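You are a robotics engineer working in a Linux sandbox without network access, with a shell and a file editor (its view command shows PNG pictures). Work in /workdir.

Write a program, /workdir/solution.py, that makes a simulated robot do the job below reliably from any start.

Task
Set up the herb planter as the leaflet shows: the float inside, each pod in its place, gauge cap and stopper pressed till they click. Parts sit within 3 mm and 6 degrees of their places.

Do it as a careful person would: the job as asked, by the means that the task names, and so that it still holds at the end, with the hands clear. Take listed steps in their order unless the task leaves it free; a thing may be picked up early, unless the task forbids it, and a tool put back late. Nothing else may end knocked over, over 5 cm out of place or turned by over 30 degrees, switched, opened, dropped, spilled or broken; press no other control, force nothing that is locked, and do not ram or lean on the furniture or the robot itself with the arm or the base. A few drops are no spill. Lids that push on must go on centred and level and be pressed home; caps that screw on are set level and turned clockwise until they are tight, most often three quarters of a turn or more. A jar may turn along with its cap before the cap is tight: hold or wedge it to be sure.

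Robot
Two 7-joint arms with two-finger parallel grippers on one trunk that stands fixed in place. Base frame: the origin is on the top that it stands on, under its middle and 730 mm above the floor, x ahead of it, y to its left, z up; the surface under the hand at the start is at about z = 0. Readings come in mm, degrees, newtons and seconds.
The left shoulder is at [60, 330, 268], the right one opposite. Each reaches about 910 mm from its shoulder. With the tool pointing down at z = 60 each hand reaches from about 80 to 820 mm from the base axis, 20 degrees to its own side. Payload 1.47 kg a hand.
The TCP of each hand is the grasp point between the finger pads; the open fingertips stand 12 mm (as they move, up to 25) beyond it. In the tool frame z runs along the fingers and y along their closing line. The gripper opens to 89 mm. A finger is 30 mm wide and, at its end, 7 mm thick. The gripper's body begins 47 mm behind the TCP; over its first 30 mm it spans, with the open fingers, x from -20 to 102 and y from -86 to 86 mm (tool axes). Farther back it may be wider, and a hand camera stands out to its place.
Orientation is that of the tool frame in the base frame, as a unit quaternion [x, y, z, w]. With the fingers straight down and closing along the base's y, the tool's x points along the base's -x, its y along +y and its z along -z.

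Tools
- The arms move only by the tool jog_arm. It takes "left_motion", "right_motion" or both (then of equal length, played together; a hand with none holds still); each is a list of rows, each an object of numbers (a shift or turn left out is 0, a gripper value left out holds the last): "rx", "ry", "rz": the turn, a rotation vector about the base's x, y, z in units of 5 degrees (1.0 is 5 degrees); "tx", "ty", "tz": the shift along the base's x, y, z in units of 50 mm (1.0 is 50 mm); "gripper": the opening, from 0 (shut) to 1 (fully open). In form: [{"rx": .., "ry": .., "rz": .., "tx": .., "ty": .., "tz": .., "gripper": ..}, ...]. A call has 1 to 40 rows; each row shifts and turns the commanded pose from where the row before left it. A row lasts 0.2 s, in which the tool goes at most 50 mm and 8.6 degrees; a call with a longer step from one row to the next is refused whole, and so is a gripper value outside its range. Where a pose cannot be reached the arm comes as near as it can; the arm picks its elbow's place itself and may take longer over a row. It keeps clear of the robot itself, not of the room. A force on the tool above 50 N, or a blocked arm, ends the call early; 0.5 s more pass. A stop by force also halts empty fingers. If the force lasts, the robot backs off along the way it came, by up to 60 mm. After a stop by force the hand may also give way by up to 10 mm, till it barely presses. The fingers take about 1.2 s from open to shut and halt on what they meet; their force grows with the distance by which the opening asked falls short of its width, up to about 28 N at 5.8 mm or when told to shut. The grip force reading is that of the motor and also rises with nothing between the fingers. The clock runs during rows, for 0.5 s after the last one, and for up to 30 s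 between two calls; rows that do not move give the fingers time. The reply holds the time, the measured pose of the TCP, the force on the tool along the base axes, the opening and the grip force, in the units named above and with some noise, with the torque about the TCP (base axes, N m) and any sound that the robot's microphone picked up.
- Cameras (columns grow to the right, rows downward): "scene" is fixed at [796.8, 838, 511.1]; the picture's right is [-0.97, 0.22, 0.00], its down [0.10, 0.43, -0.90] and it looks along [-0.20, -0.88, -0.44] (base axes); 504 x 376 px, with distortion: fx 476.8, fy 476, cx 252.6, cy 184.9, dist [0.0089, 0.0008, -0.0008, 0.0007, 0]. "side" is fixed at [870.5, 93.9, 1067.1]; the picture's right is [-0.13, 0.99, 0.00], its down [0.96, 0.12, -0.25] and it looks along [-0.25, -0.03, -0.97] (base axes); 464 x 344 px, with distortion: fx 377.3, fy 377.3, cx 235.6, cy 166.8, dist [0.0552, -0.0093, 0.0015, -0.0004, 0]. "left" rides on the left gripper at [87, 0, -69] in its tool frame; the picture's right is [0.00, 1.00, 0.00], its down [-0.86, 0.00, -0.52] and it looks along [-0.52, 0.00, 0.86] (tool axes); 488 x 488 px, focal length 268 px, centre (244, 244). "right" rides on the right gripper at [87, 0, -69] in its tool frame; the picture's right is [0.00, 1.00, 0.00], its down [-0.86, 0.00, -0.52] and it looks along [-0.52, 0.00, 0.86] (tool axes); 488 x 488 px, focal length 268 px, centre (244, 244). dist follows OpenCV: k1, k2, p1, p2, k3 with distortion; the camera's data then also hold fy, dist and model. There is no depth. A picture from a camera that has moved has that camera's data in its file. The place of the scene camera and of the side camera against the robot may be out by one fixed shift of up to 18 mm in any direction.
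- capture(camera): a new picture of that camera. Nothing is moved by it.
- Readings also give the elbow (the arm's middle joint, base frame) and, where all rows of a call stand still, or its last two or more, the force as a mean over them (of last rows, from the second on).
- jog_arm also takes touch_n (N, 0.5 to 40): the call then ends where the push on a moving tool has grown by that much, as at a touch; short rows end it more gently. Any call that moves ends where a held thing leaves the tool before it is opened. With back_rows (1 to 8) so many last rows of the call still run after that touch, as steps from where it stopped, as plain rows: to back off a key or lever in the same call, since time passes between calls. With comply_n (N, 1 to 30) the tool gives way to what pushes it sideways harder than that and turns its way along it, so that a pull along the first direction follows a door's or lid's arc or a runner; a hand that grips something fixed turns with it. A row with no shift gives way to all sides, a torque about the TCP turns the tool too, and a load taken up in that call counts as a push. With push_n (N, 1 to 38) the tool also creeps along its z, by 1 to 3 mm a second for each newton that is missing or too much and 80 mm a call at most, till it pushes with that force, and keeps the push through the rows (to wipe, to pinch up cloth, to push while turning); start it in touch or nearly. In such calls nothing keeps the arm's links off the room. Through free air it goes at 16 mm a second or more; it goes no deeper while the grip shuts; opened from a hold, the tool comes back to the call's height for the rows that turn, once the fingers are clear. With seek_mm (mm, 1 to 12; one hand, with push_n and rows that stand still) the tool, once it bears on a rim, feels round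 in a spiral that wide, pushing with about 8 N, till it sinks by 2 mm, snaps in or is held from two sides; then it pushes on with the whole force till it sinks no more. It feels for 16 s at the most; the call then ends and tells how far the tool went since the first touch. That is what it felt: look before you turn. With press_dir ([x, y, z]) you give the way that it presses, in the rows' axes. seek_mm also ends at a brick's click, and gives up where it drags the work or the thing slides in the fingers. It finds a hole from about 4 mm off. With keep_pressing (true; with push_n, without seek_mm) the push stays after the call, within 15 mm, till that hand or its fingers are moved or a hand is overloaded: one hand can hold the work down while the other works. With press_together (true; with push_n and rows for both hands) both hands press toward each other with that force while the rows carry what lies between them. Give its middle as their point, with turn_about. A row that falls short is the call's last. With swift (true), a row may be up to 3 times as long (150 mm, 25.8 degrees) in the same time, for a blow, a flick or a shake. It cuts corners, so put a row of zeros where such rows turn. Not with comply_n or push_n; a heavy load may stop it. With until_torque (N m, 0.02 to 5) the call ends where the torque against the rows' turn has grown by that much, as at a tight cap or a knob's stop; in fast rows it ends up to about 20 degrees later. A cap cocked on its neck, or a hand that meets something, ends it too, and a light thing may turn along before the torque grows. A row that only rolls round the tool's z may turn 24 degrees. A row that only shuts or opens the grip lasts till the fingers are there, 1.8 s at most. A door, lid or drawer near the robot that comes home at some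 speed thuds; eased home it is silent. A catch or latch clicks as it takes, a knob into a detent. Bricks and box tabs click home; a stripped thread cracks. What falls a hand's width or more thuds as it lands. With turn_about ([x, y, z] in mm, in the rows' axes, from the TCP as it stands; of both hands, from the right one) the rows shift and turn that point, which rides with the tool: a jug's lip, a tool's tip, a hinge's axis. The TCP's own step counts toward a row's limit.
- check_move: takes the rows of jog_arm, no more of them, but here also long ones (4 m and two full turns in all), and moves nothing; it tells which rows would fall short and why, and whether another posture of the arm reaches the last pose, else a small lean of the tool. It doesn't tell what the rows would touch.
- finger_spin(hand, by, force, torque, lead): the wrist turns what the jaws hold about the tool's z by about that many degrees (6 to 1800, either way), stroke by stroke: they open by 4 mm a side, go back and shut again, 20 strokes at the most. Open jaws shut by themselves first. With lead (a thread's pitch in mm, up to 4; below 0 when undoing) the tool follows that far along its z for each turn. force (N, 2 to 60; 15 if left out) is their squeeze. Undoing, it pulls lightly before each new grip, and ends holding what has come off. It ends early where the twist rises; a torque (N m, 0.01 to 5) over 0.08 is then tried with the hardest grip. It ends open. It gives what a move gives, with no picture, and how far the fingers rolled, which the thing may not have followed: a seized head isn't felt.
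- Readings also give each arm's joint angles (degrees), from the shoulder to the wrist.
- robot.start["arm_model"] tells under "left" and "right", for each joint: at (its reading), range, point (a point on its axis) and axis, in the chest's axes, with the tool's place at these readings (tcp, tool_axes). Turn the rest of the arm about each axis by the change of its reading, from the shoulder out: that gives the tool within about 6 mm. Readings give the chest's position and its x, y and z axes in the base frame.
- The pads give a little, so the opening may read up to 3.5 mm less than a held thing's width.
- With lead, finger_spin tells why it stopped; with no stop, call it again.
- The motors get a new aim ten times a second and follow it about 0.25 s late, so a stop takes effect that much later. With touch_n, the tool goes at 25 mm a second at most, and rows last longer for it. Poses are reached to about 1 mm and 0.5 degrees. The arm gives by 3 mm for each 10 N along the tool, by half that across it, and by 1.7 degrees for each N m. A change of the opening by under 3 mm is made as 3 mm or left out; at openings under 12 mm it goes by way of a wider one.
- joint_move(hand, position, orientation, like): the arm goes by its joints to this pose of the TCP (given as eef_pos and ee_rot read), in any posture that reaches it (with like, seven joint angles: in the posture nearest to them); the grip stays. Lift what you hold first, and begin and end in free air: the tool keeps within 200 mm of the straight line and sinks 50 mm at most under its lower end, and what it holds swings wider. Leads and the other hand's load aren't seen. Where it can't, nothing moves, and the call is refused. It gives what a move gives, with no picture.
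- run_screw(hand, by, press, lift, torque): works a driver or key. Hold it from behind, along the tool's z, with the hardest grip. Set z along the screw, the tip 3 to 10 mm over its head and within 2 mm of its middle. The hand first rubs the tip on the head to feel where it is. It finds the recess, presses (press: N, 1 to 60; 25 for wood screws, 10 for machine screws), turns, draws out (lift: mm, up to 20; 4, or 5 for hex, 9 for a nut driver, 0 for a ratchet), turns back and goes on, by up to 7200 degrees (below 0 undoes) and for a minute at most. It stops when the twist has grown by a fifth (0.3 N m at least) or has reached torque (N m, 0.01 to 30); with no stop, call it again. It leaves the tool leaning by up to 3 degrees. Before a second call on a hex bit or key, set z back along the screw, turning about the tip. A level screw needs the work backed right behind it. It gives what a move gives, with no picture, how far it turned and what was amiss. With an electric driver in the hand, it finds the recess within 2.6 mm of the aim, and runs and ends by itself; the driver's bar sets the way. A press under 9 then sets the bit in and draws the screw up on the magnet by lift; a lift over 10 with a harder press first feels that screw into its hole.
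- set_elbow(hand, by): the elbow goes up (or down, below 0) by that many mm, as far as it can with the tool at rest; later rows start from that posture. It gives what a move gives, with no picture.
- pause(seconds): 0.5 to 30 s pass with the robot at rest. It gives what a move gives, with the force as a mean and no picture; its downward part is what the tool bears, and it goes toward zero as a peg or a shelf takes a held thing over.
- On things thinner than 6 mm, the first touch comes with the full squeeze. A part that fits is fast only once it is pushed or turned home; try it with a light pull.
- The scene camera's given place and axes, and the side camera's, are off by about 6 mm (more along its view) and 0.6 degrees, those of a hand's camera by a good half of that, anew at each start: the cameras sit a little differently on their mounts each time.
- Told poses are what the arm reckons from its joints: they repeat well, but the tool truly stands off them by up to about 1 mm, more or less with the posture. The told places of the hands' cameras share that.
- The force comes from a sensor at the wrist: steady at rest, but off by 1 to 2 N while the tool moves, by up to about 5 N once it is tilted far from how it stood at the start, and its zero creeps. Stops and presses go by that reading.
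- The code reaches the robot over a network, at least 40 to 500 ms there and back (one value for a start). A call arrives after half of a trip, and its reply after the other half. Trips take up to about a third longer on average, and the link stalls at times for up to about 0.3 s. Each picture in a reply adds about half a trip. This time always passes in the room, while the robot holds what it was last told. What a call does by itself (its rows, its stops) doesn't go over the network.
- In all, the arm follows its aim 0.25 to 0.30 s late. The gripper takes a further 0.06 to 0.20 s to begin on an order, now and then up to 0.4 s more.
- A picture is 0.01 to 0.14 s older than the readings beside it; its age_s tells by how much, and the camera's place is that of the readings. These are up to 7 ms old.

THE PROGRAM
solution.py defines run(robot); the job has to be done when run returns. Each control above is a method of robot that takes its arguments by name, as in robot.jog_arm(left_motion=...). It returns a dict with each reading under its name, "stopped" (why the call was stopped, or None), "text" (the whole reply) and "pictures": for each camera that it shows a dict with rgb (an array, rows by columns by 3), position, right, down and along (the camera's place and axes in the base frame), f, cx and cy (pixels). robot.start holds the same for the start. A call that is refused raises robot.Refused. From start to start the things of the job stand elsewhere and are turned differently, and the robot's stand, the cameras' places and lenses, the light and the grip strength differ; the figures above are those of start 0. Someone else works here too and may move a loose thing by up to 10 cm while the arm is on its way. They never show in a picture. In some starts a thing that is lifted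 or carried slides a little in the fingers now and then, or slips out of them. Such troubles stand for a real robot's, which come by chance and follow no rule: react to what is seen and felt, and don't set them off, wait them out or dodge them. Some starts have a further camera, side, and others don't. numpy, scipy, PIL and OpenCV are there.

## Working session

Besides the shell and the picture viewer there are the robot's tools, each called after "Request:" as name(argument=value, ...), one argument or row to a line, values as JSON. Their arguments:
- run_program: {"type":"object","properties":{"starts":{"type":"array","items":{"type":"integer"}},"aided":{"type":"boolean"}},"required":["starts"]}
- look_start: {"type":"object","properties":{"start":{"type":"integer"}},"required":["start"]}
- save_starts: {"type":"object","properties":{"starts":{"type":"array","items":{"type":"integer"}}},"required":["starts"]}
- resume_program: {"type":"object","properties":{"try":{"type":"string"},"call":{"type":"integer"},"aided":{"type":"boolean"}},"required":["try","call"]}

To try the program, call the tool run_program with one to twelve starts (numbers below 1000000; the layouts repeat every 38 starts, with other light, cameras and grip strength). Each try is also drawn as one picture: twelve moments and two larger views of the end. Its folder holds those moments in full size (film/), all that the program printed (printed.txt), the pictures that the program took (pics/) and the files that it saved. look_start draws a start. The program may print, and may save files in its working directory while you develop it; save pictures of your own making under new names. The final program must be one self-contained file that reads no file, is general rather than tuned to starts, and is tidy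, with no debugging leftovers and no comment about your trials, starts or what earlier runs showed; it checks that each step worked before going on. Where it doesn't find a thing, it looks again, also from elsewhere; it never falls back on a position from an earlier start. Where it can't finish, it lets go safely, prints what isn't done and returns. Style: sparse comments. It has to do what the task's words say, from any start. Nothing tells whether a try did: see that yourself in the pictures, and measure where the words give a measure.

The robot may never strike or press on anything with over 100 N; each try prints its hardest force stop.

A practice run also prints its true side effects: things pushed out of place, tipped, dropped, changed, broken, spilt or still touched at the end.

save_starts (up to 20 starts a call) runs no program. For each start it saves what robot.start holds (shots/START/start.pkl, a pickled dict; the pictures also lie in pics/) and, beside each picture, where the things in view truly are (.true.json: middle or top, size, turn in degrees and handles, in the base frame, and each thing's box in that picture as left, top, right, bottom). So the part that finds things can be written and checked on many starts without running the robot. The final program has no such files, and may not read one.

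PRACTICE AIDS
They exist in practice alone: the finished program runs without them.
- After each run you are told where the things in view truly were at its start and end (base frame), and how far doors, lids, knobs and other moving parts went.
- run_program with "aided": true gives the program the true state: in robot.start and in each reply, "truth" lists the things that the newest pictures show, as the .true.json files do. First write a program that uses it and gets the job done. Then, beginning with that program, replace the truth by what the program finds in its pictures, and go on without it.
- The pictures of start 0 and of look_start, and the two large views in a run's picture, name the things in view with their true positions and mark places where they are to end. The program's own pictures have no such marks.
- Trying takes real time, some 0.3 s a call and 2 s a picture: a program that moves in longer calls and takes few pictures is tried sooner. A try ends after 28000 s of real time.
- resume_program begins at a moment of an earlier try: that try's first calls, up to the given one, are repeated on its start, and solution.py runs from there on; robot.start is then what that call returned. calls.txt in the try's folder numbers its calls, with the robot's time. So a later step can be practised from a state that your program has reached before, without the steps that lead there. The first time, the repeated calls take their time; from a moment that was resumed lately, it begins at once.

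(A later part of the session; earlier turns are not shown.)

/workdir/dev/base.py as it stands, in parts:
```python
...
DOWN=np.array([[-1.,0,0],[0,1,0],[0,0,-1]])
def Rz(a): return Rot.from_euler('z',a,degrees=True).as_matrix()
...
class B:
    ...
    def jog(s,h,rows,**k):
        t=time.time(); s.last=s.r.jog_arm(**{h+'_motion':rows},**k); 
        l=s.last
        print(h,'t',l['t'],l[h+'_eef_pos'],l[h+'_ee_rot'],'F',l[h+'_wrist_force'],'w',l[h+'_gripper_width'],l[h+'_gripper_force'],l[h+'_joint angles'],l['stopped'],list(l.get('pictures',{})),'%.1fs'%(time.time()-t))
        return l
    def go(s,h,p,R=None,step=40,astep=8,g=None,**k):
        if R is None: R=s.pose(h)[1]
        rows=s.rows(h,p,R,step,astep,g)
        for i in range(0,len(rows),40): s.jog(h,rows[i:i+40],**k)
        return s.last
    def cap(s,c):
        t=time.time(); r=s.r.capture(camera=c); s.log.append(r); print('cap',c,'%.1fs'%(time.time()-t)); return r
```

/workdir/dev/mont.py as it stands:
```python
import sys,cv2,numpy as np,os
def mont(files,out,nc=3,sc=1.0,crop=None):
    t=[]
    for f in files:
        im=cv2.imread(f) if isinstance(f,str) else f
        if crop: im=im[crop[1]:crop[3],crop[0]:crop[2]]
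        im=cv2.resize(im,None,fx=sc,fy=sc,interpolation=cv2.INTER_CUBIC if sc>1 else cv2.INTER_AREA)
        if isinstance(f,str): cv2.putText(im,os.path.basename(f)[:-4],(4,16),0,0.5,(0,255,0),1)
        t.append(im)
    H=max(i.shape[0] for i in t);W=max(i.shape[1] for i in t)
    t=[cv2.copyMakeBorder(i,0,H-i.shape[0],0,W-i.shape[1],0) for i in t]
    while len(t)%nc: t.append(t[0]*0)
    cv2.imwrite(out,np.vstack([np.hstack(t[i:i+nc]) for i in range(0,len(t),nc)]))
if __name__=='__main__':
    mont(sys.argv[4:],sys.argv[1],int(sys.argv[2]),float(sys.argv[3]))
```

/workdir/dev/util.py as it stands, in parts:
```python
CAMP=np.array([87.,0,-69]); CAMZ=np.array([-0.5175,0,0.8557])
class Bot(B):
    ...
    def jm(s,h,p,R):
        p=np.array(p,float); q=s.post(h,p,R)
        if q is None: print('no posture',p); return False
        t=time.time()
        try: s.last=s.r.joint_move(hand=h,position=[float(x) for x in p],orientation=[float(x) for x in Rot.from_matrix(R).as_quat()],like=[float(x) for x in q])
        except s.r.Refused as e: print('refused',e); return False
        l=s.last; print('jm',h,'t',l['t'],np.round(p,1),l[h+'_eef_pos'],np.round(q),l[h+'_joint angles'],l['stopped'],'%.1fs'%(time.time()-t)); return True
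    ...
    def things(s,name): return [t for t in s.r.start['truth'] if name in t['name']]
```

View /workdir/tmp/a.png

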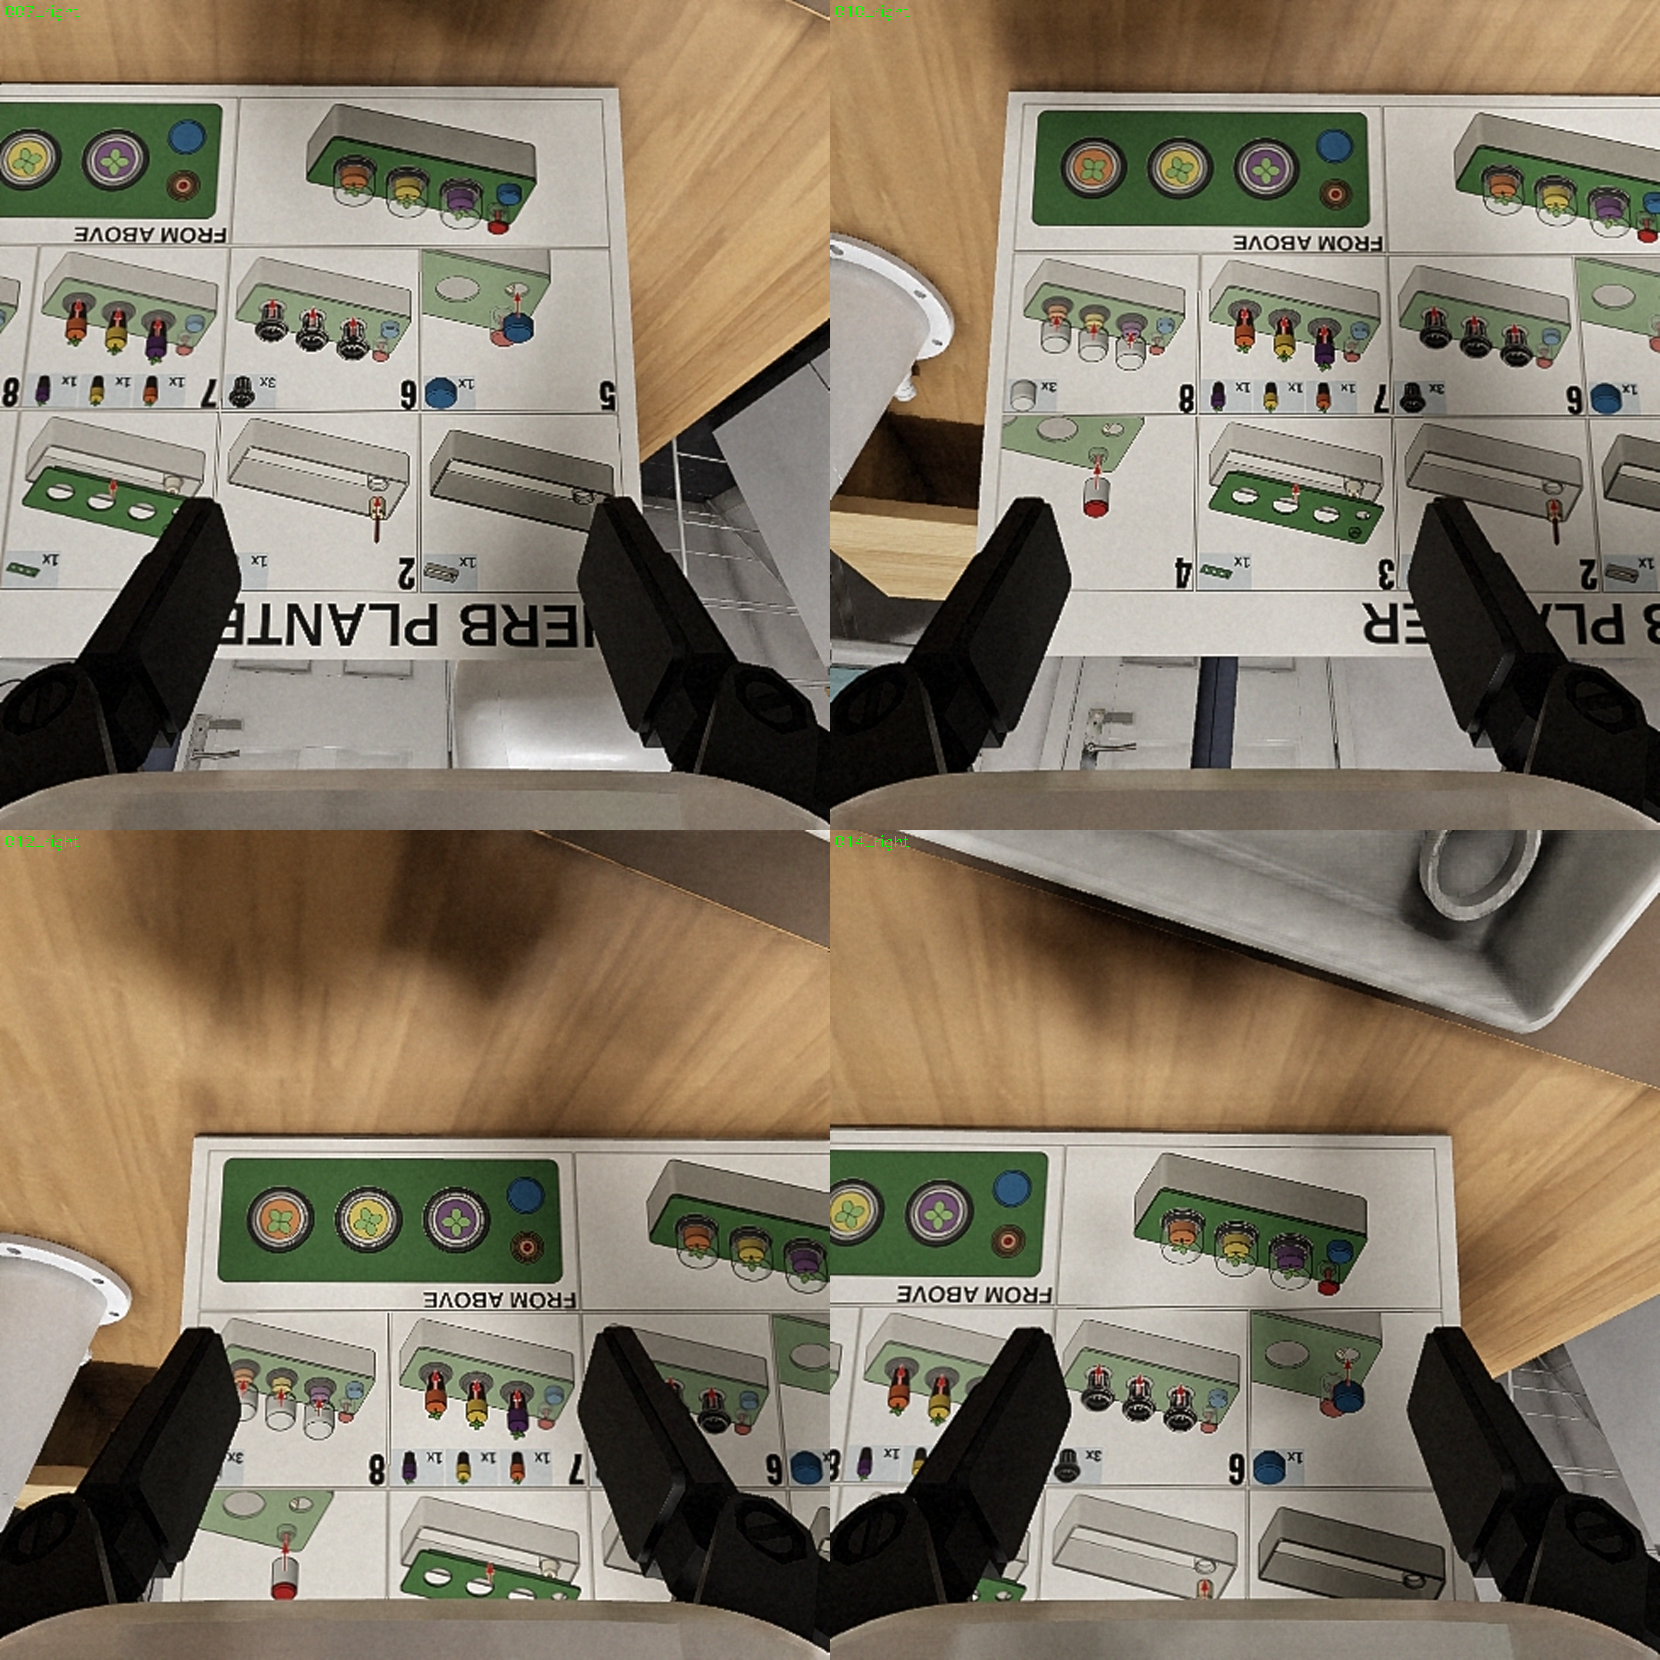

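View /workdir/tmp/b.png

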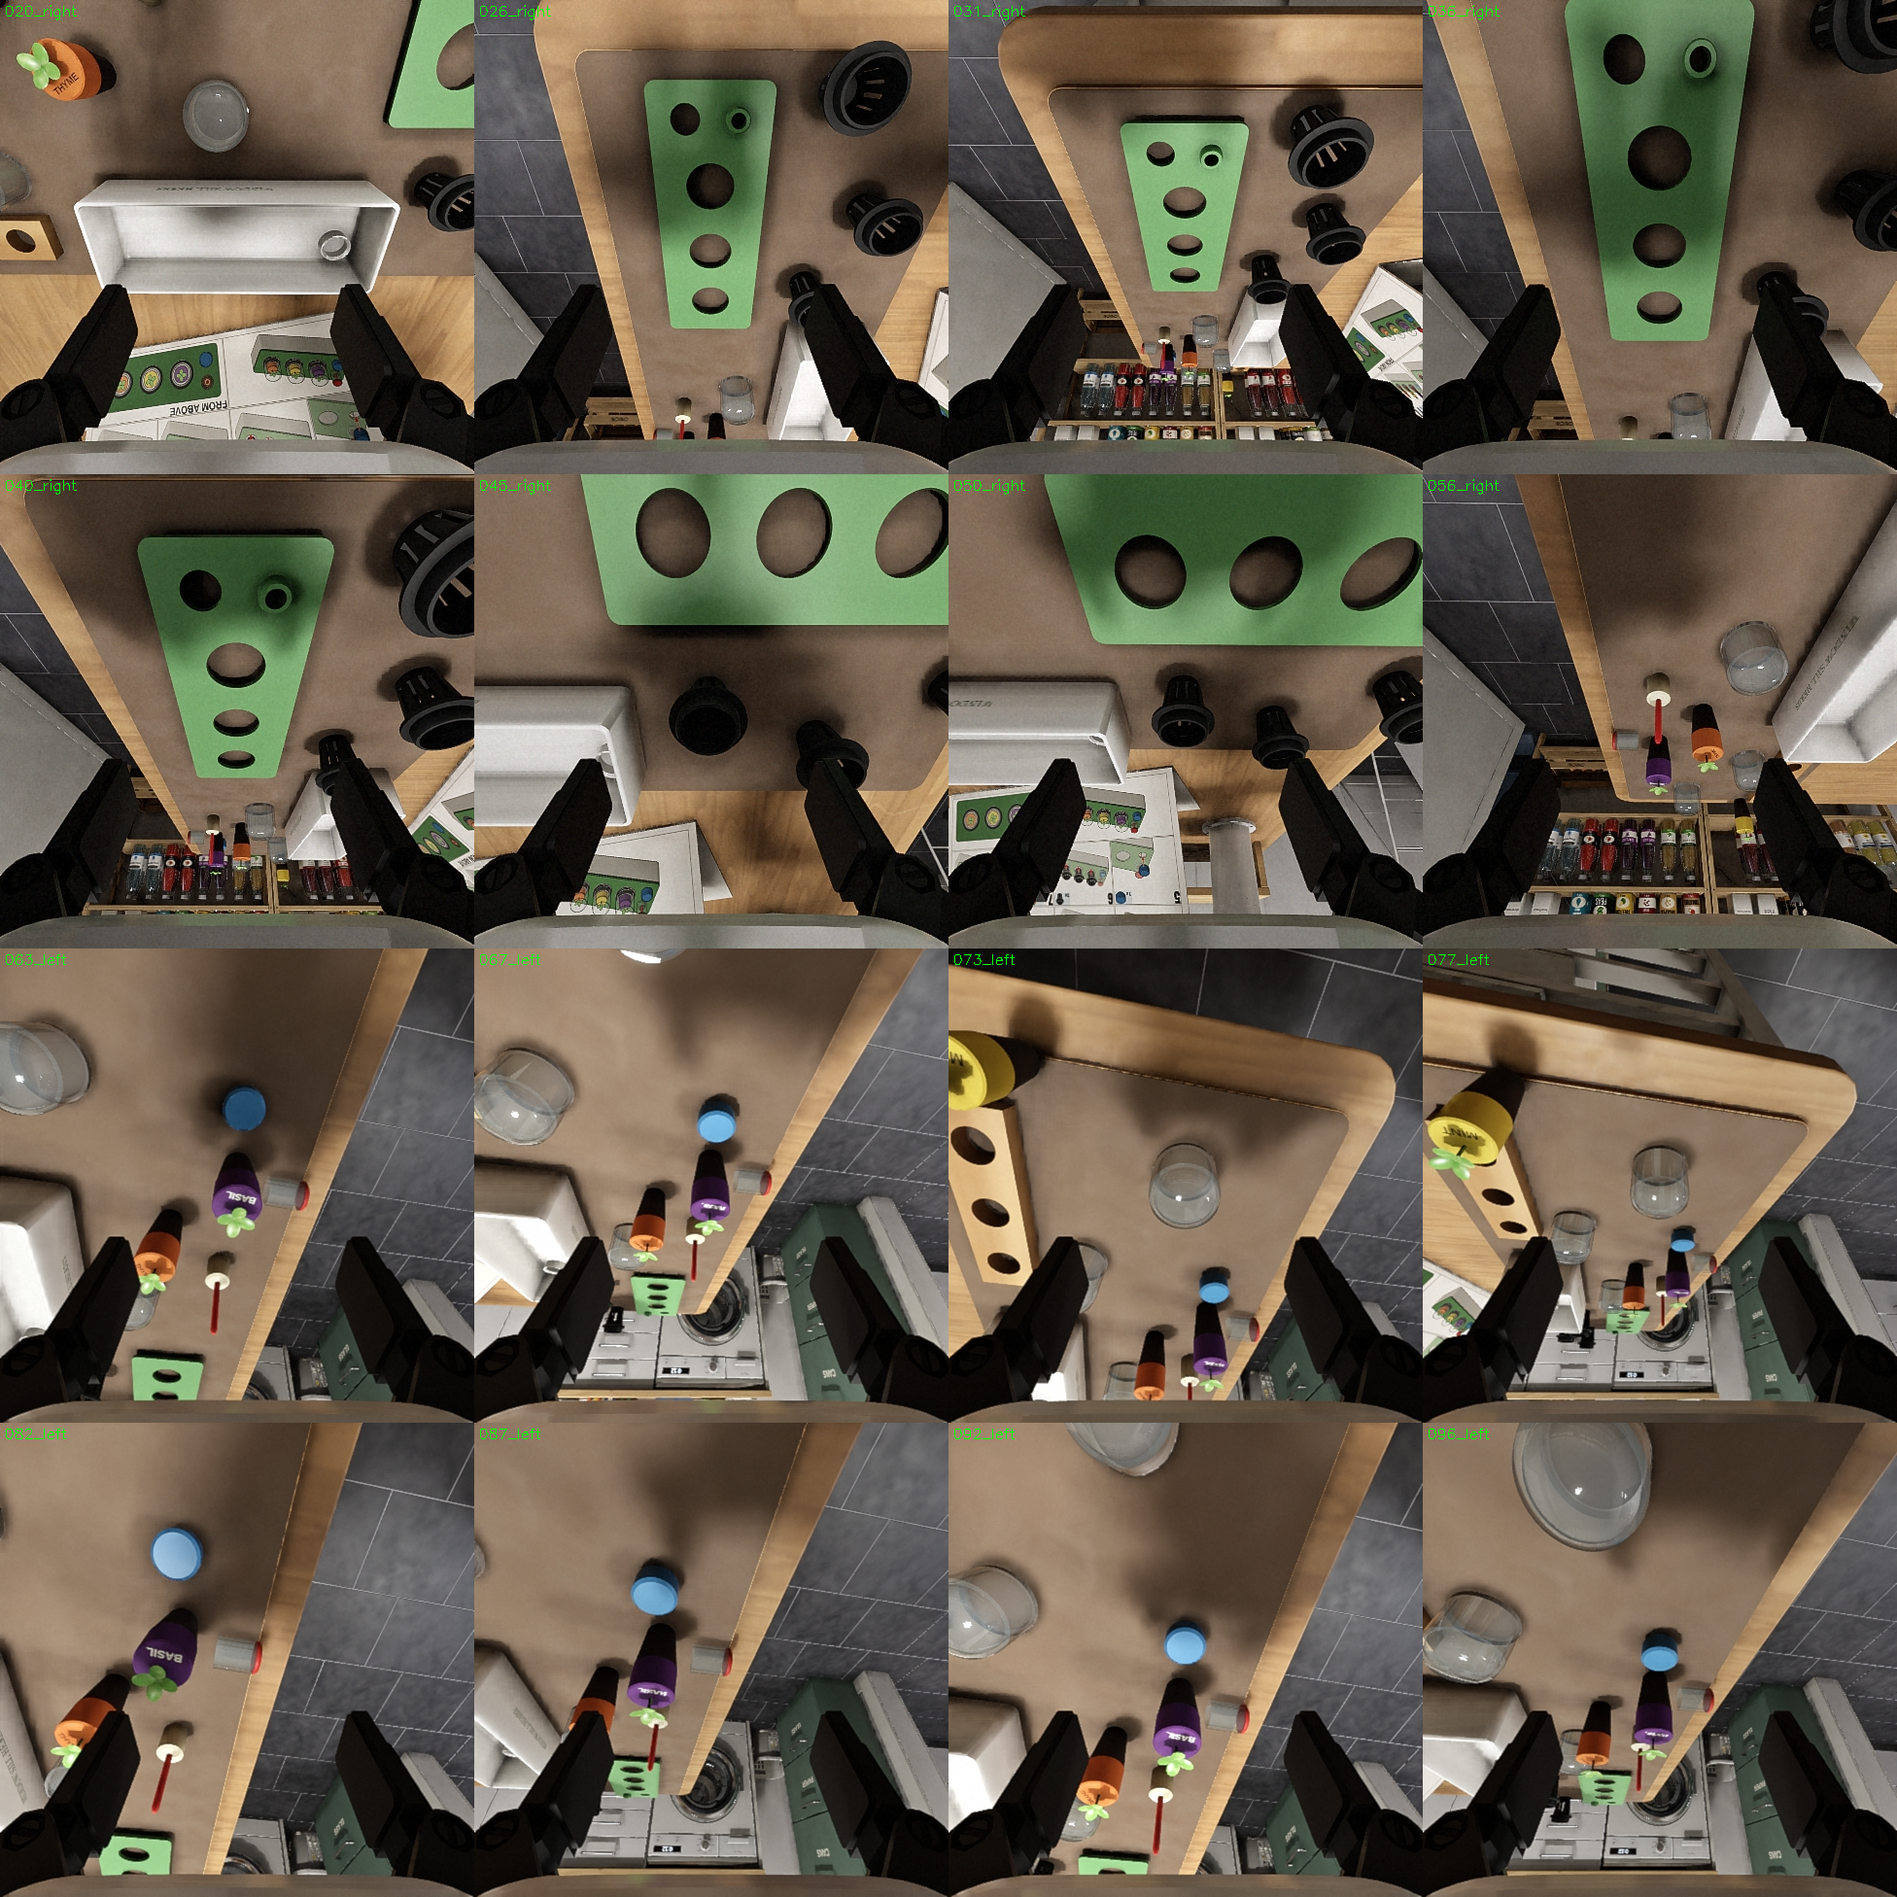

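```bash
cd /workdir
cat > dev/ba.py <<'E'
import numpy as np,cv2,json,glob,sys
from scipy.spatial.transform import Rotation as Rot
from scipy.optimize import least_squares
np.set_printoptions(precision=2,suppress=True,linewidth=150)
def load(f):
    j=json.load(open(f[:-4]+'.json')); j['rgb']=cv2.imread(f)[...,::-1].copy()
    j['R']=Rot.from_matrix(np.array([j['right'],j['down'],j['along']]).T).as_matrix(); j['p']=np.array(j['position']); j['file']=f; return j
def calib(pics):
    sift=cv2.SIFT_create(1500,contrastThreshold=0.02); F=[]
    for p in pics:
        m=np.full((488,488),255,np.uint8); m[430:]=0; m[280:,:160]=0; m[280:,328:]=0
        k,d=sift.detectAndCompute(cv2.cvtColor(p['rgb'],cv2.COLOR_RGB2GRAY),m)
        uv=np.array([x.pt for x in k])-.25; F.append((np.c_[(uv-243.5)/p['f'],np.ones(len(uv))],d))
    M=[]
    for i in range(len(pics)):
        for j in range(i):
            if np.linalg.norm(pics[i]['p']-pics[j]['p'])<20: continue
            for a,b in cv2.BFMatcher().knnMatch(F[i][1],F[j][1],k=2):
                if a.distance<0.7*b.distance: M.append((i,j,*F[i][0][a.queryIdx],*F[j][0][a.trainIdx]))
    M=np.array(M); I=M[:,0].astype(int);J=M[:,1].astype(int)
    Rs=np.array([p['R'] for p in pics]);Ps=np.array([p['p'] for p in pics])
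    def res(x):
        R=Rs@Rot.from_rotvec(np.radians(x[3:])).as_matrix(); P=Ps+Rs@x[:3]
        a=np.einsum('nij,nj->ni',R[I],M[:,2:5]);b=np.einsum('nij,nj->ni',R[J],M[:,5:8]);t=P[J]-P[I]
        na=np.cross(t,b);nb=np.cross(t,a)
        e=(a*na).sum(1); ga=np.einsum('nji,nj->ni',R[I],na)[:,:2];gb=np.einsum('nji,nj->ni',R[J],nb)[:,:2]
        return 268*e/np.sqrt((ga**2).sum(1)+(gb**2).sum(1))
    x=np.zeros(6); keep=abs(res(x))<12
    for s in (2,1,.4): r=least_squares(lambda x:np.r_[res(x)[keep],x/[4,4,4,.5,.5,.5]*.3],x,loss='cauchy',f_scale=s); x=r.x
    print(keep.sum(),x,np.median(abs(res(x)[keep])),np.median(abs(res(x*0)[keep])),np.sqrt(np.diag(np.linalg.inv(r.jac.T@r.jac)))*.4)
    return x
if __name__=='__main__':
    for h in('right','left'):
        P=[load(f) for f in sorted(glob.glob(f'{sys.argv[1]}/pics/*_{h}.png'))]
        calib(P); calib(P[::2]); calib(P[1::2])
E
python3 dev/ba.py runs/005_start0
```

```text
1209 [ 1.49  0.1  -1.12  0.1  -0.05 -0.06] 0.23167050803376 0.2844431433991776 [0.17 0.61 0.58 0.03 0.03 0.01]
216 [ 1.52  0.3  -0.4   0.05  0.05 -0.09] 0.28384372652784284 0.5291222985522657 [0.23 1.33 1.1  0.07 0.04 0.02]
262 [-9.41  0.98 -6.8   0.1  -0.09 -0.01] 0.15561696258071708 0.19670518062271752 [3.67 2.15 3.22 0.05 0.05 0.02]
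484 [-5.06 -1.94  4.15  1.06 -0.01  0.29] 0.5081462849868095 0.6656471634019909 [0.94 1.17 0.65 0.12 0.09 0.07]
216 [ 1.   10.7   1.39  0.65 -1.24 -0.7 ] 0.4020719083714152 0.466213712012941 [2.37 6.06 5.7  0.27 0.25 0.19]
77 [ 0.11 -1.43  0.68  0.72  1.32  0.27] 0.5438007986158876 0.5714697432639175 [5.32 5.89 5.37 0.35 0.54 0.27]
```

```bash
cd /workdir; cat > dev/e2.py <<'E'
def run(robot):
    b=Bot(robot)
    OUT=Rz(180)@DOWN
    zt=np.array([0,.8557,-.5175]);xt=np.array([0,-.5175,-.8557]); RH=np.c_[xt,np.cross(zt,xt),zt]; RH=Rot.from_matrix(RH).as_matrix()
    cam=lambda c: np.array(c,float)-RH@CAMP
    b.go('right',[520,-250,350]); b.jm('right',cam([560,-200,300]),RH)
    b.jm('left',[560,200,250],Rz(90)@OUT)
    b.go('left',[560,40,250])
    for g in (89,60,30,0):
        b.jog('left',[dict(gripper=g/89)]); b.cap('right'); b.cap('left')
    b.go('left',[560,80,250]); b.go('left',[560,80,250],OUT); b.cap('right')
    b.go('right',cam([560,-260,250]))
    b.go('left',[700,300,60],Rz(0)@OUT)
    for g in (0,20,40,60,75,89):
        b.go('left',[700,300,42]); b.jog('left',[dict(gripper=g/89)]); r=b.go('left',[700,300,10],step=2,touch_n=3); print(r['text'].split('\n')[:1],r['stopped'])
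    b.go('left',[700,300,200])
    for n,i,yaw,z,w in (('float',0,45,28,24),('stopper',0,0,32,30),('yellow',0,60,72,33),('dome',None,20,45,51),('net pot',None,45,58,54),('gauge',0,-9,32,26)):
        T=b.things(n); t=T[i] if i is not None else min(T,key=lambda t:np.hypot(t['centre'][0]-630,t['centre'][1]-(260 if n=='dome' else 100)))
        x,y=t['centre'][:2]; print('=====',t)
        if n=='float': z=85;w=5
        b.go('left',[x,y,200],Rz(yaw)@OUT,g=w+18); b.go('left',[x,y,z+10]);b.go('left',[x,y,z],step=2,touch_n=4); b.cap('left')
        r=b.jog('left',[dict(gripper=max(0,w-6)/89)]); b.cap('left')
        b.go('left',[x,y,z+20],step=5); b.go('left',[x,y,230]); b.go('left',[560,40,270],Rz(90)@OUT); b.cap('left')
        for zc in (255,200):
            b.go('right',cam([560,-100,zc]),RH); b.cap('right')
        b.go('left',[560,40,270],Rz(20)@OUT); b.go('right',cam([560,-100,245]),RH); b.cap('right')
        b.go('right',cam([560,-260,250]))
        b.go('left',[x,y,200],Rz(yaw)@OUT); b.go('left',[x,y,z+10]); b.go('left',[x,y,z-3],step=2,touch_n=3); b.jog('left',[dict(gripper=(w+15)/89)]); b.go('left',[x,y,200])
E
cat dev/base.py dev/kin.py dev/util.py dev/e2.py > solution.py; python3 -c "
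import pickle
for t in pickle.load(open('tmp/T.pkl','rb'))[18]: print(t['name'],t['centre'],t['yaw'],t['tilt'])"
```

```text
level float [681.0, 97.0, 48.0] -65.0 0
green planter deck [645.0, -290.0, 18.0] 90.0 0
black net pot [528.0, -395.0, 36.0] -122.0 0
purple basil pod [441.0, 192.0, 47.0] 134.0 0
clear dome [552.0, 199.0, 34.0] 72.0 0
black net pot [488.0, -288.0, 36.0] -107.0 0
yellow mint pod [429.0, 269.0, 47.0] -66.0 0
clear dome [625.0, 265.0, 34.0] 90.0 0
black net pot [617.0, 67.0, 36.0] -78.0 0
orange thyme pod [581.0, -50.0, 47.0] -174.0 0
clear dome [585.0, 407.0, 31.0] 153.0 15
gauge cap [655.0, 4.0, 21.0] 171.0 90
blue filler stopper [690.0, 218.0, 19.0] -143.0 0
herb planter leaflet [234.0, -95.0, 133.0] 92.0 0
white planter tank [495.0, -25.0, 38.0] 90.0 0
brown potting mat [585.0, -25.0, 12.0] 90.0 0
```

Request:
run_program(
  starts=[18],
  aided=true,
)

```text
start 18: the program ran to its end; ended at 236 s after 178 calls; force stops 0; side effects: none; picture: runs/006_start18/film.png
truly, at the start (base frame, mm): level float middle [681.0, 97.0, 48.0], turned -65.0 degrees; green planter deck middle [645.0, -290.0, 18.0], turned 90.0 degrees; black net pot middle [528.0, -395.0, 36.0], turned -122.0 degrees; purple basil pod middle [441.0, 192.0, 47.0], turned 134.0 degrees; clear dome middle [552.0, 199.0, 34.0], turned 72.0 degrees; black net pot middle [488.0, -288.0, 36.0], turned -107.0 degrees; yellow mint pod middle [429.0, 269.0, 47.0], turned -66.0 degrees; clear dome middle [625.0, 265.0, 34.0], turned 90.0 degrees; black net pot middle [617.0, 67.0, 36.0], turned -78.0 degrees; orange thyme pod middle [581.0, -50.0, 47.0], turned -174.0 degrees; clear dome middle [585.0, 407.0, 31.0], turned 153.0 degrees; gauge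 cap middle [655.0, 4.0, 21.0], turned 171.0 degrees; blue filler stopper middle [690.0, 218.0, 19.0], turned -143.0 degrees; herb planter leaflet middle [234.0, -95.0, 133.0], turned 92.0 degrees; white planter tank middle [495.0, -25.0, 38.0], turned 90.0 degrees; brown potting mat middle [585.0, -25.0, 12.0], turned 90.0 degrees
truly, at the end (base frame, mm): level float middle [681.0, 96.0, 48.0], turned -66.0 degrees; green planter deck middle [645.0, -290.0, 18.0], turned 90.0 degrees; black net pot middle [528.0, -395.0, 36.0], turned -122.0 degrees; purple basil pod middle [441.0, 192.0, 47.0], turned 134.0 degrees; clear dome middle [552.0, 199.0, 34.0], turned 72.0 degrees; black net pot middle [488.0, -288.0, 36.0], turned -107.0 degrees; yellow mint pod middle [430.0, 269.0, 47.0], turned -64.0 degrees; clear dome middle [625.0, 265.0, 34.0], turned 90.0 degrees; black net pot middle [617.0, 69.0, 36.0], turned -85.0 degrees; orange thyme pod middle [581.0, -50.0, 47.0], turned -174.0 degrees; clear dome middle [585.0, 407.0, 31.0], turned 153.0 degrees; gauge cap middle [660.0, 4.0, 21.0], turned -99.0 degrees; blue filler stopper middle [690.0, 219.0, 19.0], turned -146.0 degrees; brown potting mat middle [585.0, -25.0, 12.0], turned 90.0 degrees; white planter tank middle [495.0, -25.0, 38.0], turned 90.0 degrees; herb planter leaflet middle [234.0, -95.0, 133.0], turned 92.0 degrees
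 [] 1.5s
left t 211.0 [655.7, 4.1, 31.6] [0.997, -0.078, -0.001, 0.0] F [-0.2, 0.2, 0.4] w 44.1 0.1 [20.4, 56.2, 13.7, 65.9, -13.2, 59.4, 26.0] None [] 1.4s
cap left 0.5s
left t 213.0 [655.9, 3.9, 32.8] [0.997, -0.078, 0.001, 0.0] F [-1.5, 0.7, 2.6] w 25.2 21.7 [20.4, 56.1, 13.7, 66.1, -13.2, 59.3, 26.1] None [] 4.4s
cap left 0.7s
left t 214.5 [654.7, 3.8, 50.9] [0.997, -0.078, 0.0, 0.0] F [-0.1, 0.0, 0.2] w 25.2 21.4 [20.3, 54.3, 13.9, 66.1, -12.9, 61.0, 26.0] None [] 3.4s
left t 216.4 [654.8, 4.1, 230.3] [0.997, -0.077, 0.0, 0.0] F [-0.2, -0.2, -0.4] w 25.2 21.3 [22.8, 49.8, 14.1, 44.0, -10.7, 87.1, 23.7] None [] 2.7s
left t 219.6 [560.4, 40.6, 269.8] [0.708, 0.706, 0.0, 0.001] F [-0.1, -0.2, -0.1] w 25.2 21.6 [27.8, 20.2, 2.8, 83.9, -1.0, 75.8, 120.6] None [] 4.3s
cap left 0.4s
right t 221.1 [559.9, 4.0, 293.2] [-0.616, 0.617, 0.348, 0.345] F [-0.2, 0.2, -0.1] w 88.8 0.0 [9.4, 12.3, 9.1, 107.3, 66.5, 60.0, 72.0] None [] 1.6s
cap right 0.5s
right t 222.1 [559.6, 4.1, 239.3] [0.616, -0.614, -0.348, -0.349] F [-0.5, 0.4, -0.2] w 88.8 0.0 [9.3, 16.2, 9.8, 110.4, 70.4, 56.6, 64.2] None [] 1.2s
cap right 0.5s
left t 224.6 [559.4, 40.1, 270.0] [0.985, 0.175, 0.0, 0.001] F [-0.3, 0.1, 0.0] w 25.2 22.2 [21.1, 20.5, 11.3, 83.9, -4.0, 76.0, 52.8] None [] 4.5s
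right t 225.6 [560.6, 3.5, 283.3] [-0.615, 0.616, 0.346, 0.349] F [0.0, 0.5, -0.5] w 88.8 0.0 [9.2, 12.8, 9.4, 108.3, 67.5, 59.1, 70.0] None [] 1.8s
cap right 0.5s
right t 227.0 [559.4, -155.8, 288.7] [-0.615, 0.616, 0.347, 0.35] F [-0.4, 0.4, -0.1] w 88.8 0.1 [-3.0, 8.7, 0.5, 111.3, 61.6, 76.8, 62.5] None [] 2.2s
left t 229.2 [654.5, 5.4, 201.7] [0.997, -0.081, 0.002, -0.002] F [-0.7, 0.1, -0.3] w 25.2 21.7 [22.1, 47.8, 13.4, 52.2, -10.3, 80.8, 23.6] None [] 3.9s
left t 230.6 [656.7, 3.1, 43.2] [0.997, -0.081, 0.003, -0.001] F [0.2, -0.3, 0.9] w 25.2 22.0 [21.6, 55.0, 11.8, 66.0, -11.4, 59.9, 24.9] None [] 2.7s
left t 232.6 [654.6, 4.0, 32.6] [0.997, -0.081, 0.001, -0.002] F [-0.4, 0.3, 0.7] w 25.2 21.5 [21.6, 55.5, 11.7, 66.7, -11.5, 58.8, 25.0] stopped in row 7 (left hand): the force on the tool changed by as much as was asked; the commanded pose now lies on the row's line, as far along as the tool got [] 4.1s
left t 234.6 [654.7, 4.1, 31.3] [0.997, -0.081, 0.001, -0.002] F [-0.5, 0.3, 0.3] w 40.5 0.0 [21.6, 55.6, 11.7, 66.7, -11.5, 58.7, 25.0] None [] 2.8s
left t 236.3 [654.9, 3.0, 200.0] [0.997, -0.081, 0.001, -0.002] F [-0.9, -0.4, 0.3] w 40.5 0.0 [22.9, 48.2, 12.3, 51.6, -9.4, 80.9, 23.3] None [] 1.2s
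```

```bash
cd /workdir; grep -v '^cap' runs/006_start18/printed.txt | grep -v '^right' | sed -E 's/\[-?[0-9.]+, -?[0-9.]+, -?[0-9.]+, -?[0-9.]+(, -?[0-9.]+, -?[0-9.]+, -?[0-9.]+)?\] //g; s/stopped in row ([0-9]+) \(left hand\): the force on the tool changed.*got/TOUCH \1/; s/None \[\]//' | cut -c1-110 | awk 'NR<36 || /====/ || /TOUCH/ || (prev!="" && 0) || ($0 ~ /w [0-9.]+ [0-9][0-9]/ && !s[$(NF-2)]++)'; F=($(ls runs/006_start18/pics/*.png | grep -v /000)); echo ${F[@]##*/}; python3 dev/mont.py tmp/a.png 3 1.2 $(ls runs/006_start18/pics/*_right.png | grep -v /000 | head -5) ${F[7]}
```

```text
jm right t 7.3 [560.  -95.9 338.7] [560.3, -96.2, 338.8] [  5.   6.   0. 107.  62.  74.  72.] None 3.9s
jm left t 12.8 [560. 200. 250.] [560.2, 199.7, 250.6] [ 13.   8.   1. 103.  -0.  68. 105.] None 3.8s
left t 14.1 [560.3, 40.0, 249.9] F [0.1, 0.4, 0.1] w 88.8 0.1  1.2s
left t 14.9 [559.9, 40.1, 249.5] F [-0.2, 0.3, 0.1] w 88.8 0.0  0.6s
left t 16.5 [559.8, 40.1, 249.5] F [-0.3, 0.3, 0.1] w 60.0 0.1  0.9s
left t 18.0 [559.9, 40.1, 249.5] F [-0.2, 0.0, 0.0] w 30.0 0.0  0.9s
left t 19.6 [559.9, 40.1, 249.5] F [-0.3, 0.0, 0.1] w 0.0 22.5  1.0s
left t 21.3 [559.9, 79.2, 249.9] F [-0.3, 0.4, -0.4] w 0.0 22.2  1.4s
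left t 25.1 [559.9, 81.7, 250.0] F [-0.2, 0.1, -0.3] w 0.0 22.8  3.5s
left t 29.3 [700.6, 300.1, 61.1] F [-0.5, -0.2, 0.2] w 0.0 23.1  2.5s
left t 30.3 [700.0, 299.2, 41.4] F [-0.2, 0.0, -0.1] w 0.0 22.6  0.8s
left t 31.9 [699.3, 300.0, 41.2] F [0.4, -0.2, 0.0] w 0.0 22.3  1.7s
left t 33.8 [699.4, 299.9, 31.7] F [-0.9, -0.1, 0.9] w 0.0 22.5 TOUCH 7 [] 2.5s
['t: 33.8'] TOUCH 7
left t 34.6 [700.1, 300.1, 41.3] F [-0.6, 0.0, 0.0] w 0.0 22.6  1.2s
left t 35.8 [700.1, 300.1, 41.4] F [-0.6, 0.2, 0.0] w 20.1 0.1  0.9s
left t 37.8 [700.2, 300.4, 32.4] F [-0.6, -0.1, 0.6] w 20.1 0.0 TOUCH 7 [] 3.2s
['t: 37.8'] TOUCH 7
left t 38.5 [699.6, 300.2, 41.6] F [0.0, 0.4, 0.1] w 20.1 0.0  1.2s
left t 39.7 [699.7, 300.3, 41.7] F [-0.1, 0.1, 0.2] w 39.9 0.1  0.8s
left t 41.8 [700.2, 299.9, 31.4] F [-0.9, -0.3, 0.9] w 39.9 0.1 TOUCH 8 [] 3.1s
['t: 41.8'] TOUCH 8
left t 42.6 [698.9, 299.9, 42.0] F [-0.2, -0.2, 0.2] w 39.9 0.0  1.6s
left t 44.0 [699.1, 300.1, 42.1] F [-0.5, -0.1, 0.2] w 60.0 0.1  1.0s
left t 46.5 [700.1, 300.1, 28.3] F [-0.6, -0.1, 0.3] w 60.0 0.4 TOUCH 10 [] 2.7s
['t: 46.5'] TOUCH 10
left t 47.4 [699.9, 300.0, 41.4] F [-0.1, -0.2, -0.2] w 60.0 0.1  1.1s
left t 48.6 [699.9, 300.1, 41.5] F [-0.3, -0.3, -0.3] w 74.7 0.1  0.9s
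left t 51.3 [700.3, 300.0, 24.6] F [-0.3, 0.1, 0.0] w 74.7 0.2 TOUCH 11 [] 2.7s
['t: 51.3'] TOUCH 11
left t 52.3 [700.0, 299.4, 41.7] F [0.0, 0.0, 0.3] w 74.7 0.2  1.4s
left t 53.7 [700.0, 299.4, 41.7] F [-0.1, 0.0, -0.2] w 88.8 0.1  1.0s
left t 57.0 [700.0, 299.9, 19.6] F [-0.3, -0.1, 0.6] w 88.8 0.0 TOUCH 14 [] 4.3s
['t: 57.0'] TOUCH 14
left t 58.5 [699.7, 299.6, 198.8] F [-0.4, -0.4, -0.8] w 88.8 0.0  2.3s
===== {'name': 'level float', 'centre': [681.0, 97.0, 48.0], 'size': [24.0, 24.0, 80.0], 'yaw': -65.0, 'tilt':
left t 66.5 [680.7, 97.2, 84.8] F [-0.3, -0.1, 0.0] w 6.0 26.8  2.4s
left t 86.6 [681.4, 96.8, 84.5] F [-0.5, -0.3, 0.8] w 6.0 27.4 TOUCH 8 [] 3.9s
===== {'name': 'blue filler stopper', 'centre': [690.0, 218.0, 19.0], 'size': [30.0, 30.0, 21.0], 'yaw': -143.
left t 96.8 [690.0, 217.8, 32.2] F [0.0, 0.2, 0.0] w 30.0 17.3  3.3s
left t 112.1 [691.0, 216.8, 199.7] F [-0.4, -0.6, 0.0] w 29.1 16.1  1.6s
left t 115.7 [690.3, 218.2, 34.4] F [-0.3, 0.2, -0.1] w 29.1 16.3 TOUCH 7 [] 2.2s
===== {'name': 'yellow mint pod', 'centre': [429.0, 269.0, 47.0], 'size': [33.0, 33.0, 78.0], 'yaw': -66.0, 't
left t 125.8 [428.4, 269.5, 71.9] F [-0.2, 0.5, 0.4] w 32.1 16.6  2.9s
left t 143.7 [429.3, 268.2, 74.3] F [-0.6, -0.2, 1.0] w 32.1 16.9 TOUCH 6 [] 3.9s
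===== {'name': 'clear dome', 'centre': [625.0, 265.0, 34.0], 'size': [51.0, 51.0, 51.0], 'yaw': 90.0, 'tilt': 
left t 153.0 [624.7, 264.9, 44.6] F [-0.2, 0.1, 0.1] w 48.9 16.0  2.6s
left t 171.7 [625.2, 265.0, 44.7] F [-0.3, -0.3, 0.2] w 48.9 16.1 TOUCH 7 [] 3.5s
===== {'name': 'black net pot', 'centre': [617.0, 67.0, 36.0], 'size': [54.0, 54.0, 55.0], 'yaw': -78.0, 'tilt
left t 183.4 [616.5, 65.5, 56.8] F [-0.8, -0.3, 0.5] w 53.7 20.1  3.5s
left t 198.3 [617.6, 67.1, 200.4] F [-0.7, -0.5, 0.1] w 52.8 15.9  1.8s
left t 202.0 [616.3, 67.6, 56.6] F [-0.3, 0.1, 0.6] w 52.8 15.6 TOUCH 7 [] 3.8s
===== {'name': 'gauge cap', 'centre': [655.0, 4.0, 21.0], 'size': [26.0, 26.0, 34.0], 'yaw': 171.0, 'tilt': 90
left t 213.0 [655.9, 3.9, 32.8] F [-1.5, 0.7, 2.6] w 25.2 21.7  4.4s
left t 232.6 [654.6, 4.0, 32.6] F [-0.4, 0.3, 0.7] w 25.2 21.5 TOUCH 7 [] 4.1s
008_right.png 009_left.png 011_right.png 012_left.png 015_right.png 016_left.png 018_right.png 019_left.png 023_right.png 054_left.png 057_left.png 062_left.png 064_right.png 066_right.png 070_right.png 082_left.png 085_left.png 090_left.png 092_right.png 094_right.png 098_right.png 110_left.png 112_left.png 117_left.png 119_right.png 121_right.png 125_right.png 136_left.png 139_left.png 143_left.png 145_right.png 148_right.png 151_right.png 163_left.png 165_left.png 169_left.png 171_right.png 174_right.png 177_right.png 188_left.png 191_left.png 195_left.png 197_right.png 199_right.png 203_right.png
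```

View /workdir/tmp/a.png

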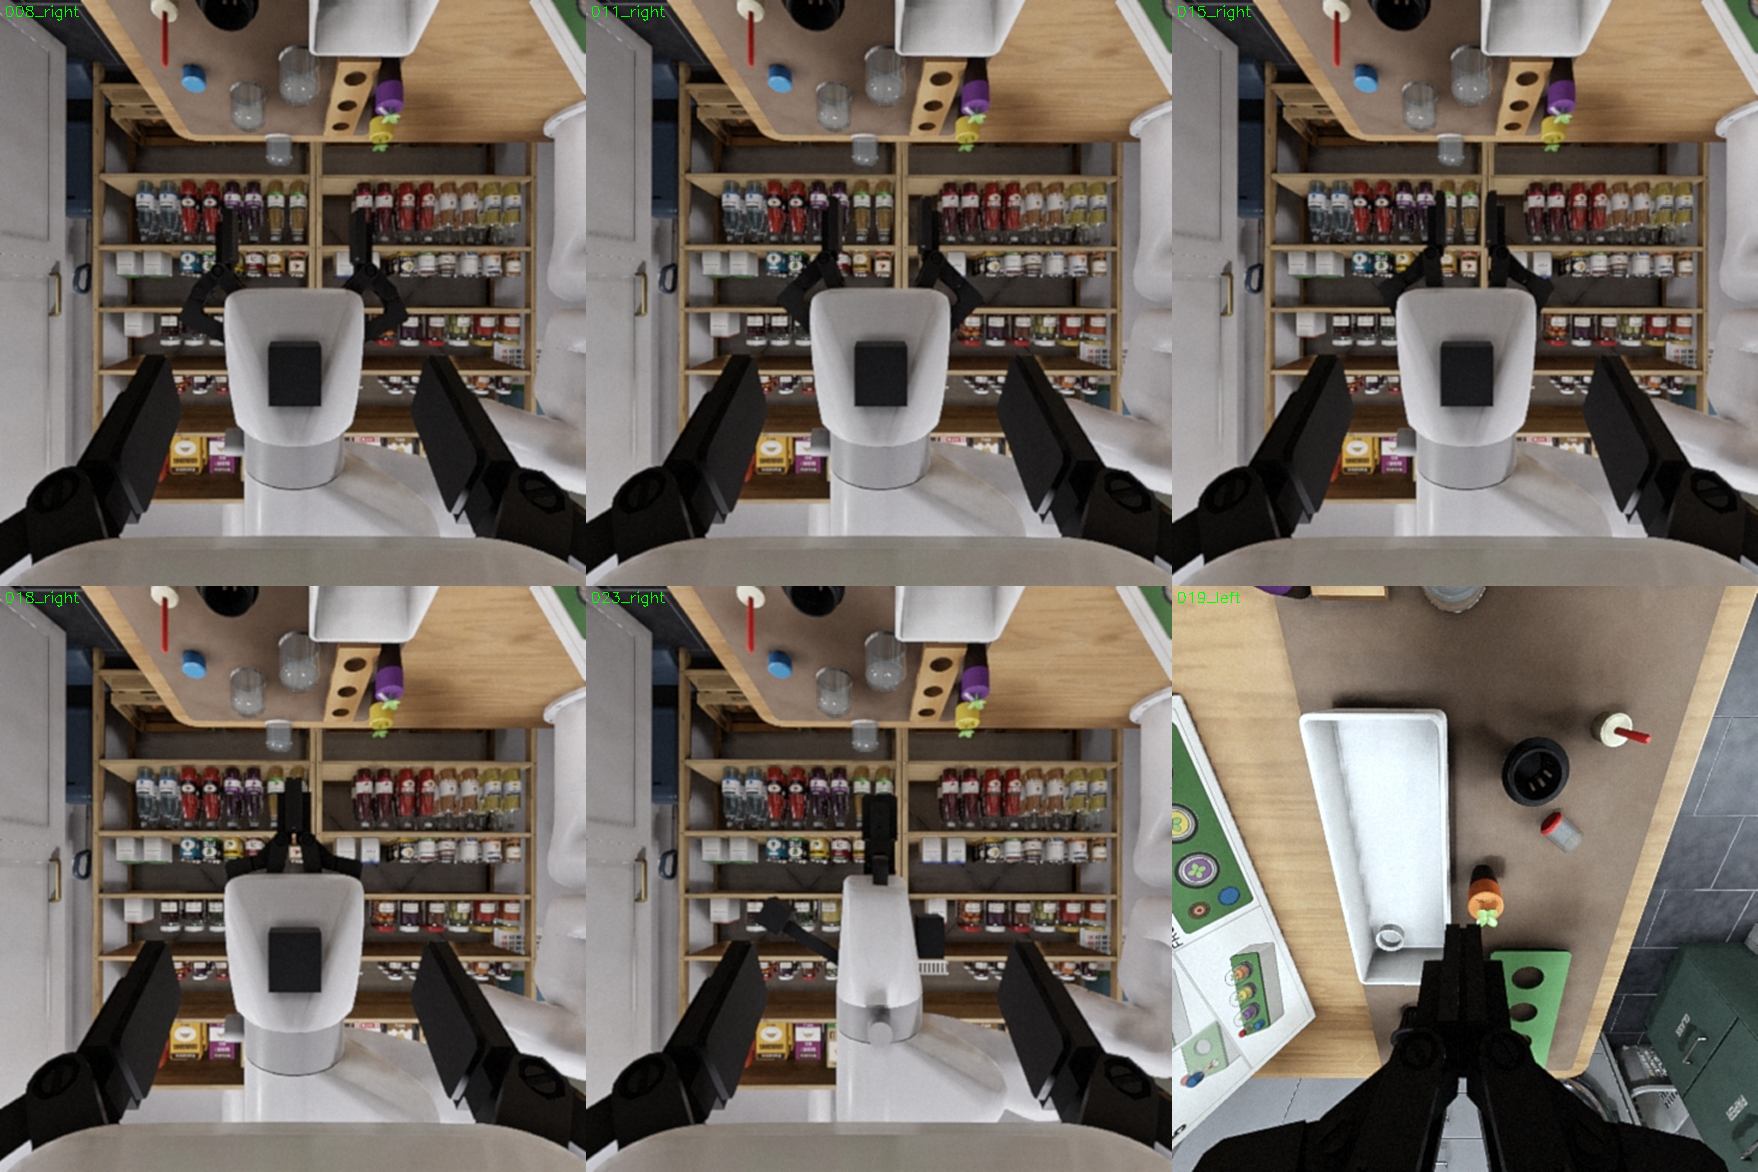

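```bash
cd /workdir; cat > dev/rect.py <<'E'
import sys; sys.path.insert(0,'dev')
from ba import load; from mont import mont
import numpy as np,cv2
def rect(p,o,u,v,ur,vr,sc,grid=10,gam=0.6):
    U,V=np.meshgrid(np.arange(ur[0],ur[1],1/sc),np.arange(vr[1],vr[0],-1/sc))
    X=(np.array(o)+U[...,None]*np.array(u)+V[...,None]*np.array(v)-p['p'])@p['R']
    im=cv2.remap(p['rgb'][...,::-1],(X[...,0]/X[...,2]*p['f']+243.5).astype('f4'),(X[...,1]/X[...,2]*p['f']+243.5).astype('f4'),cv2.INTER_CUBIC)
    im=(255*(im/255)**gam).astype('u1'); o2=im.copy()
    for a in range(int(np.ceil(ur[0]/grid))*grid,int(ur[1]),grid):
        x=int((a-ur[0])*sc); cv2.line(o2,(x,0),(x,9999),(0,255,0),1); cv2.putText(im,str(a),(x-8,im.shape[0]-4),0,.35,(0,255,255),1)
    for a in range(int(np.ceil(vr[0]/grid))*grid,int(vr[1]),grid):
        y=int((vr[1]-a)*sc); cv2.line(o2,(0,y),(9999,y),(0,255,0),1); cv2.putText(im,str(a),(1,y),0,.35,(0,255,255),1)
    return cv2.addWeighted(im,.75,o2,.25,0)
E
python3 -c "
import sys; sys.path.insert(0,'dev')
from rect import *
D='runs/006_start18/pics/'
t=[rect(load(D+n+'_right.png'),[560,40,249.5],[1,0,0],[0,0,1],(-20,100),(-30,130),3.2) for n in('008','011','015','018')]
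t.append(rect(load(D+'023_right.png'),[560,81.7,250],[1,0,0],[0,0,1],(-70,120),(-30,230),2,20))
mont(t,'tmp/a.png',5)
t=[]
for n,zr in (('064',(-90,20)),('066',(-90,20)),('092',(-40,0)),('094',(-40,0)),('119',(-70,25)),('121',(-70,25)),('145',(-45,25)),('148',(-45,25)),('171',(-55,15)),('174',(-55,15)),('197',(-35,10)),('199',(-35,10))):
    t.append(rect(load(D+n+'_right.png'),[560,40,270],[1,0,0],[0,0,1],(-32,32),(zr[0],zr[0]+110),5))
mont(t,'tmp/b.png',6)
"
```

```text
(no output)
```

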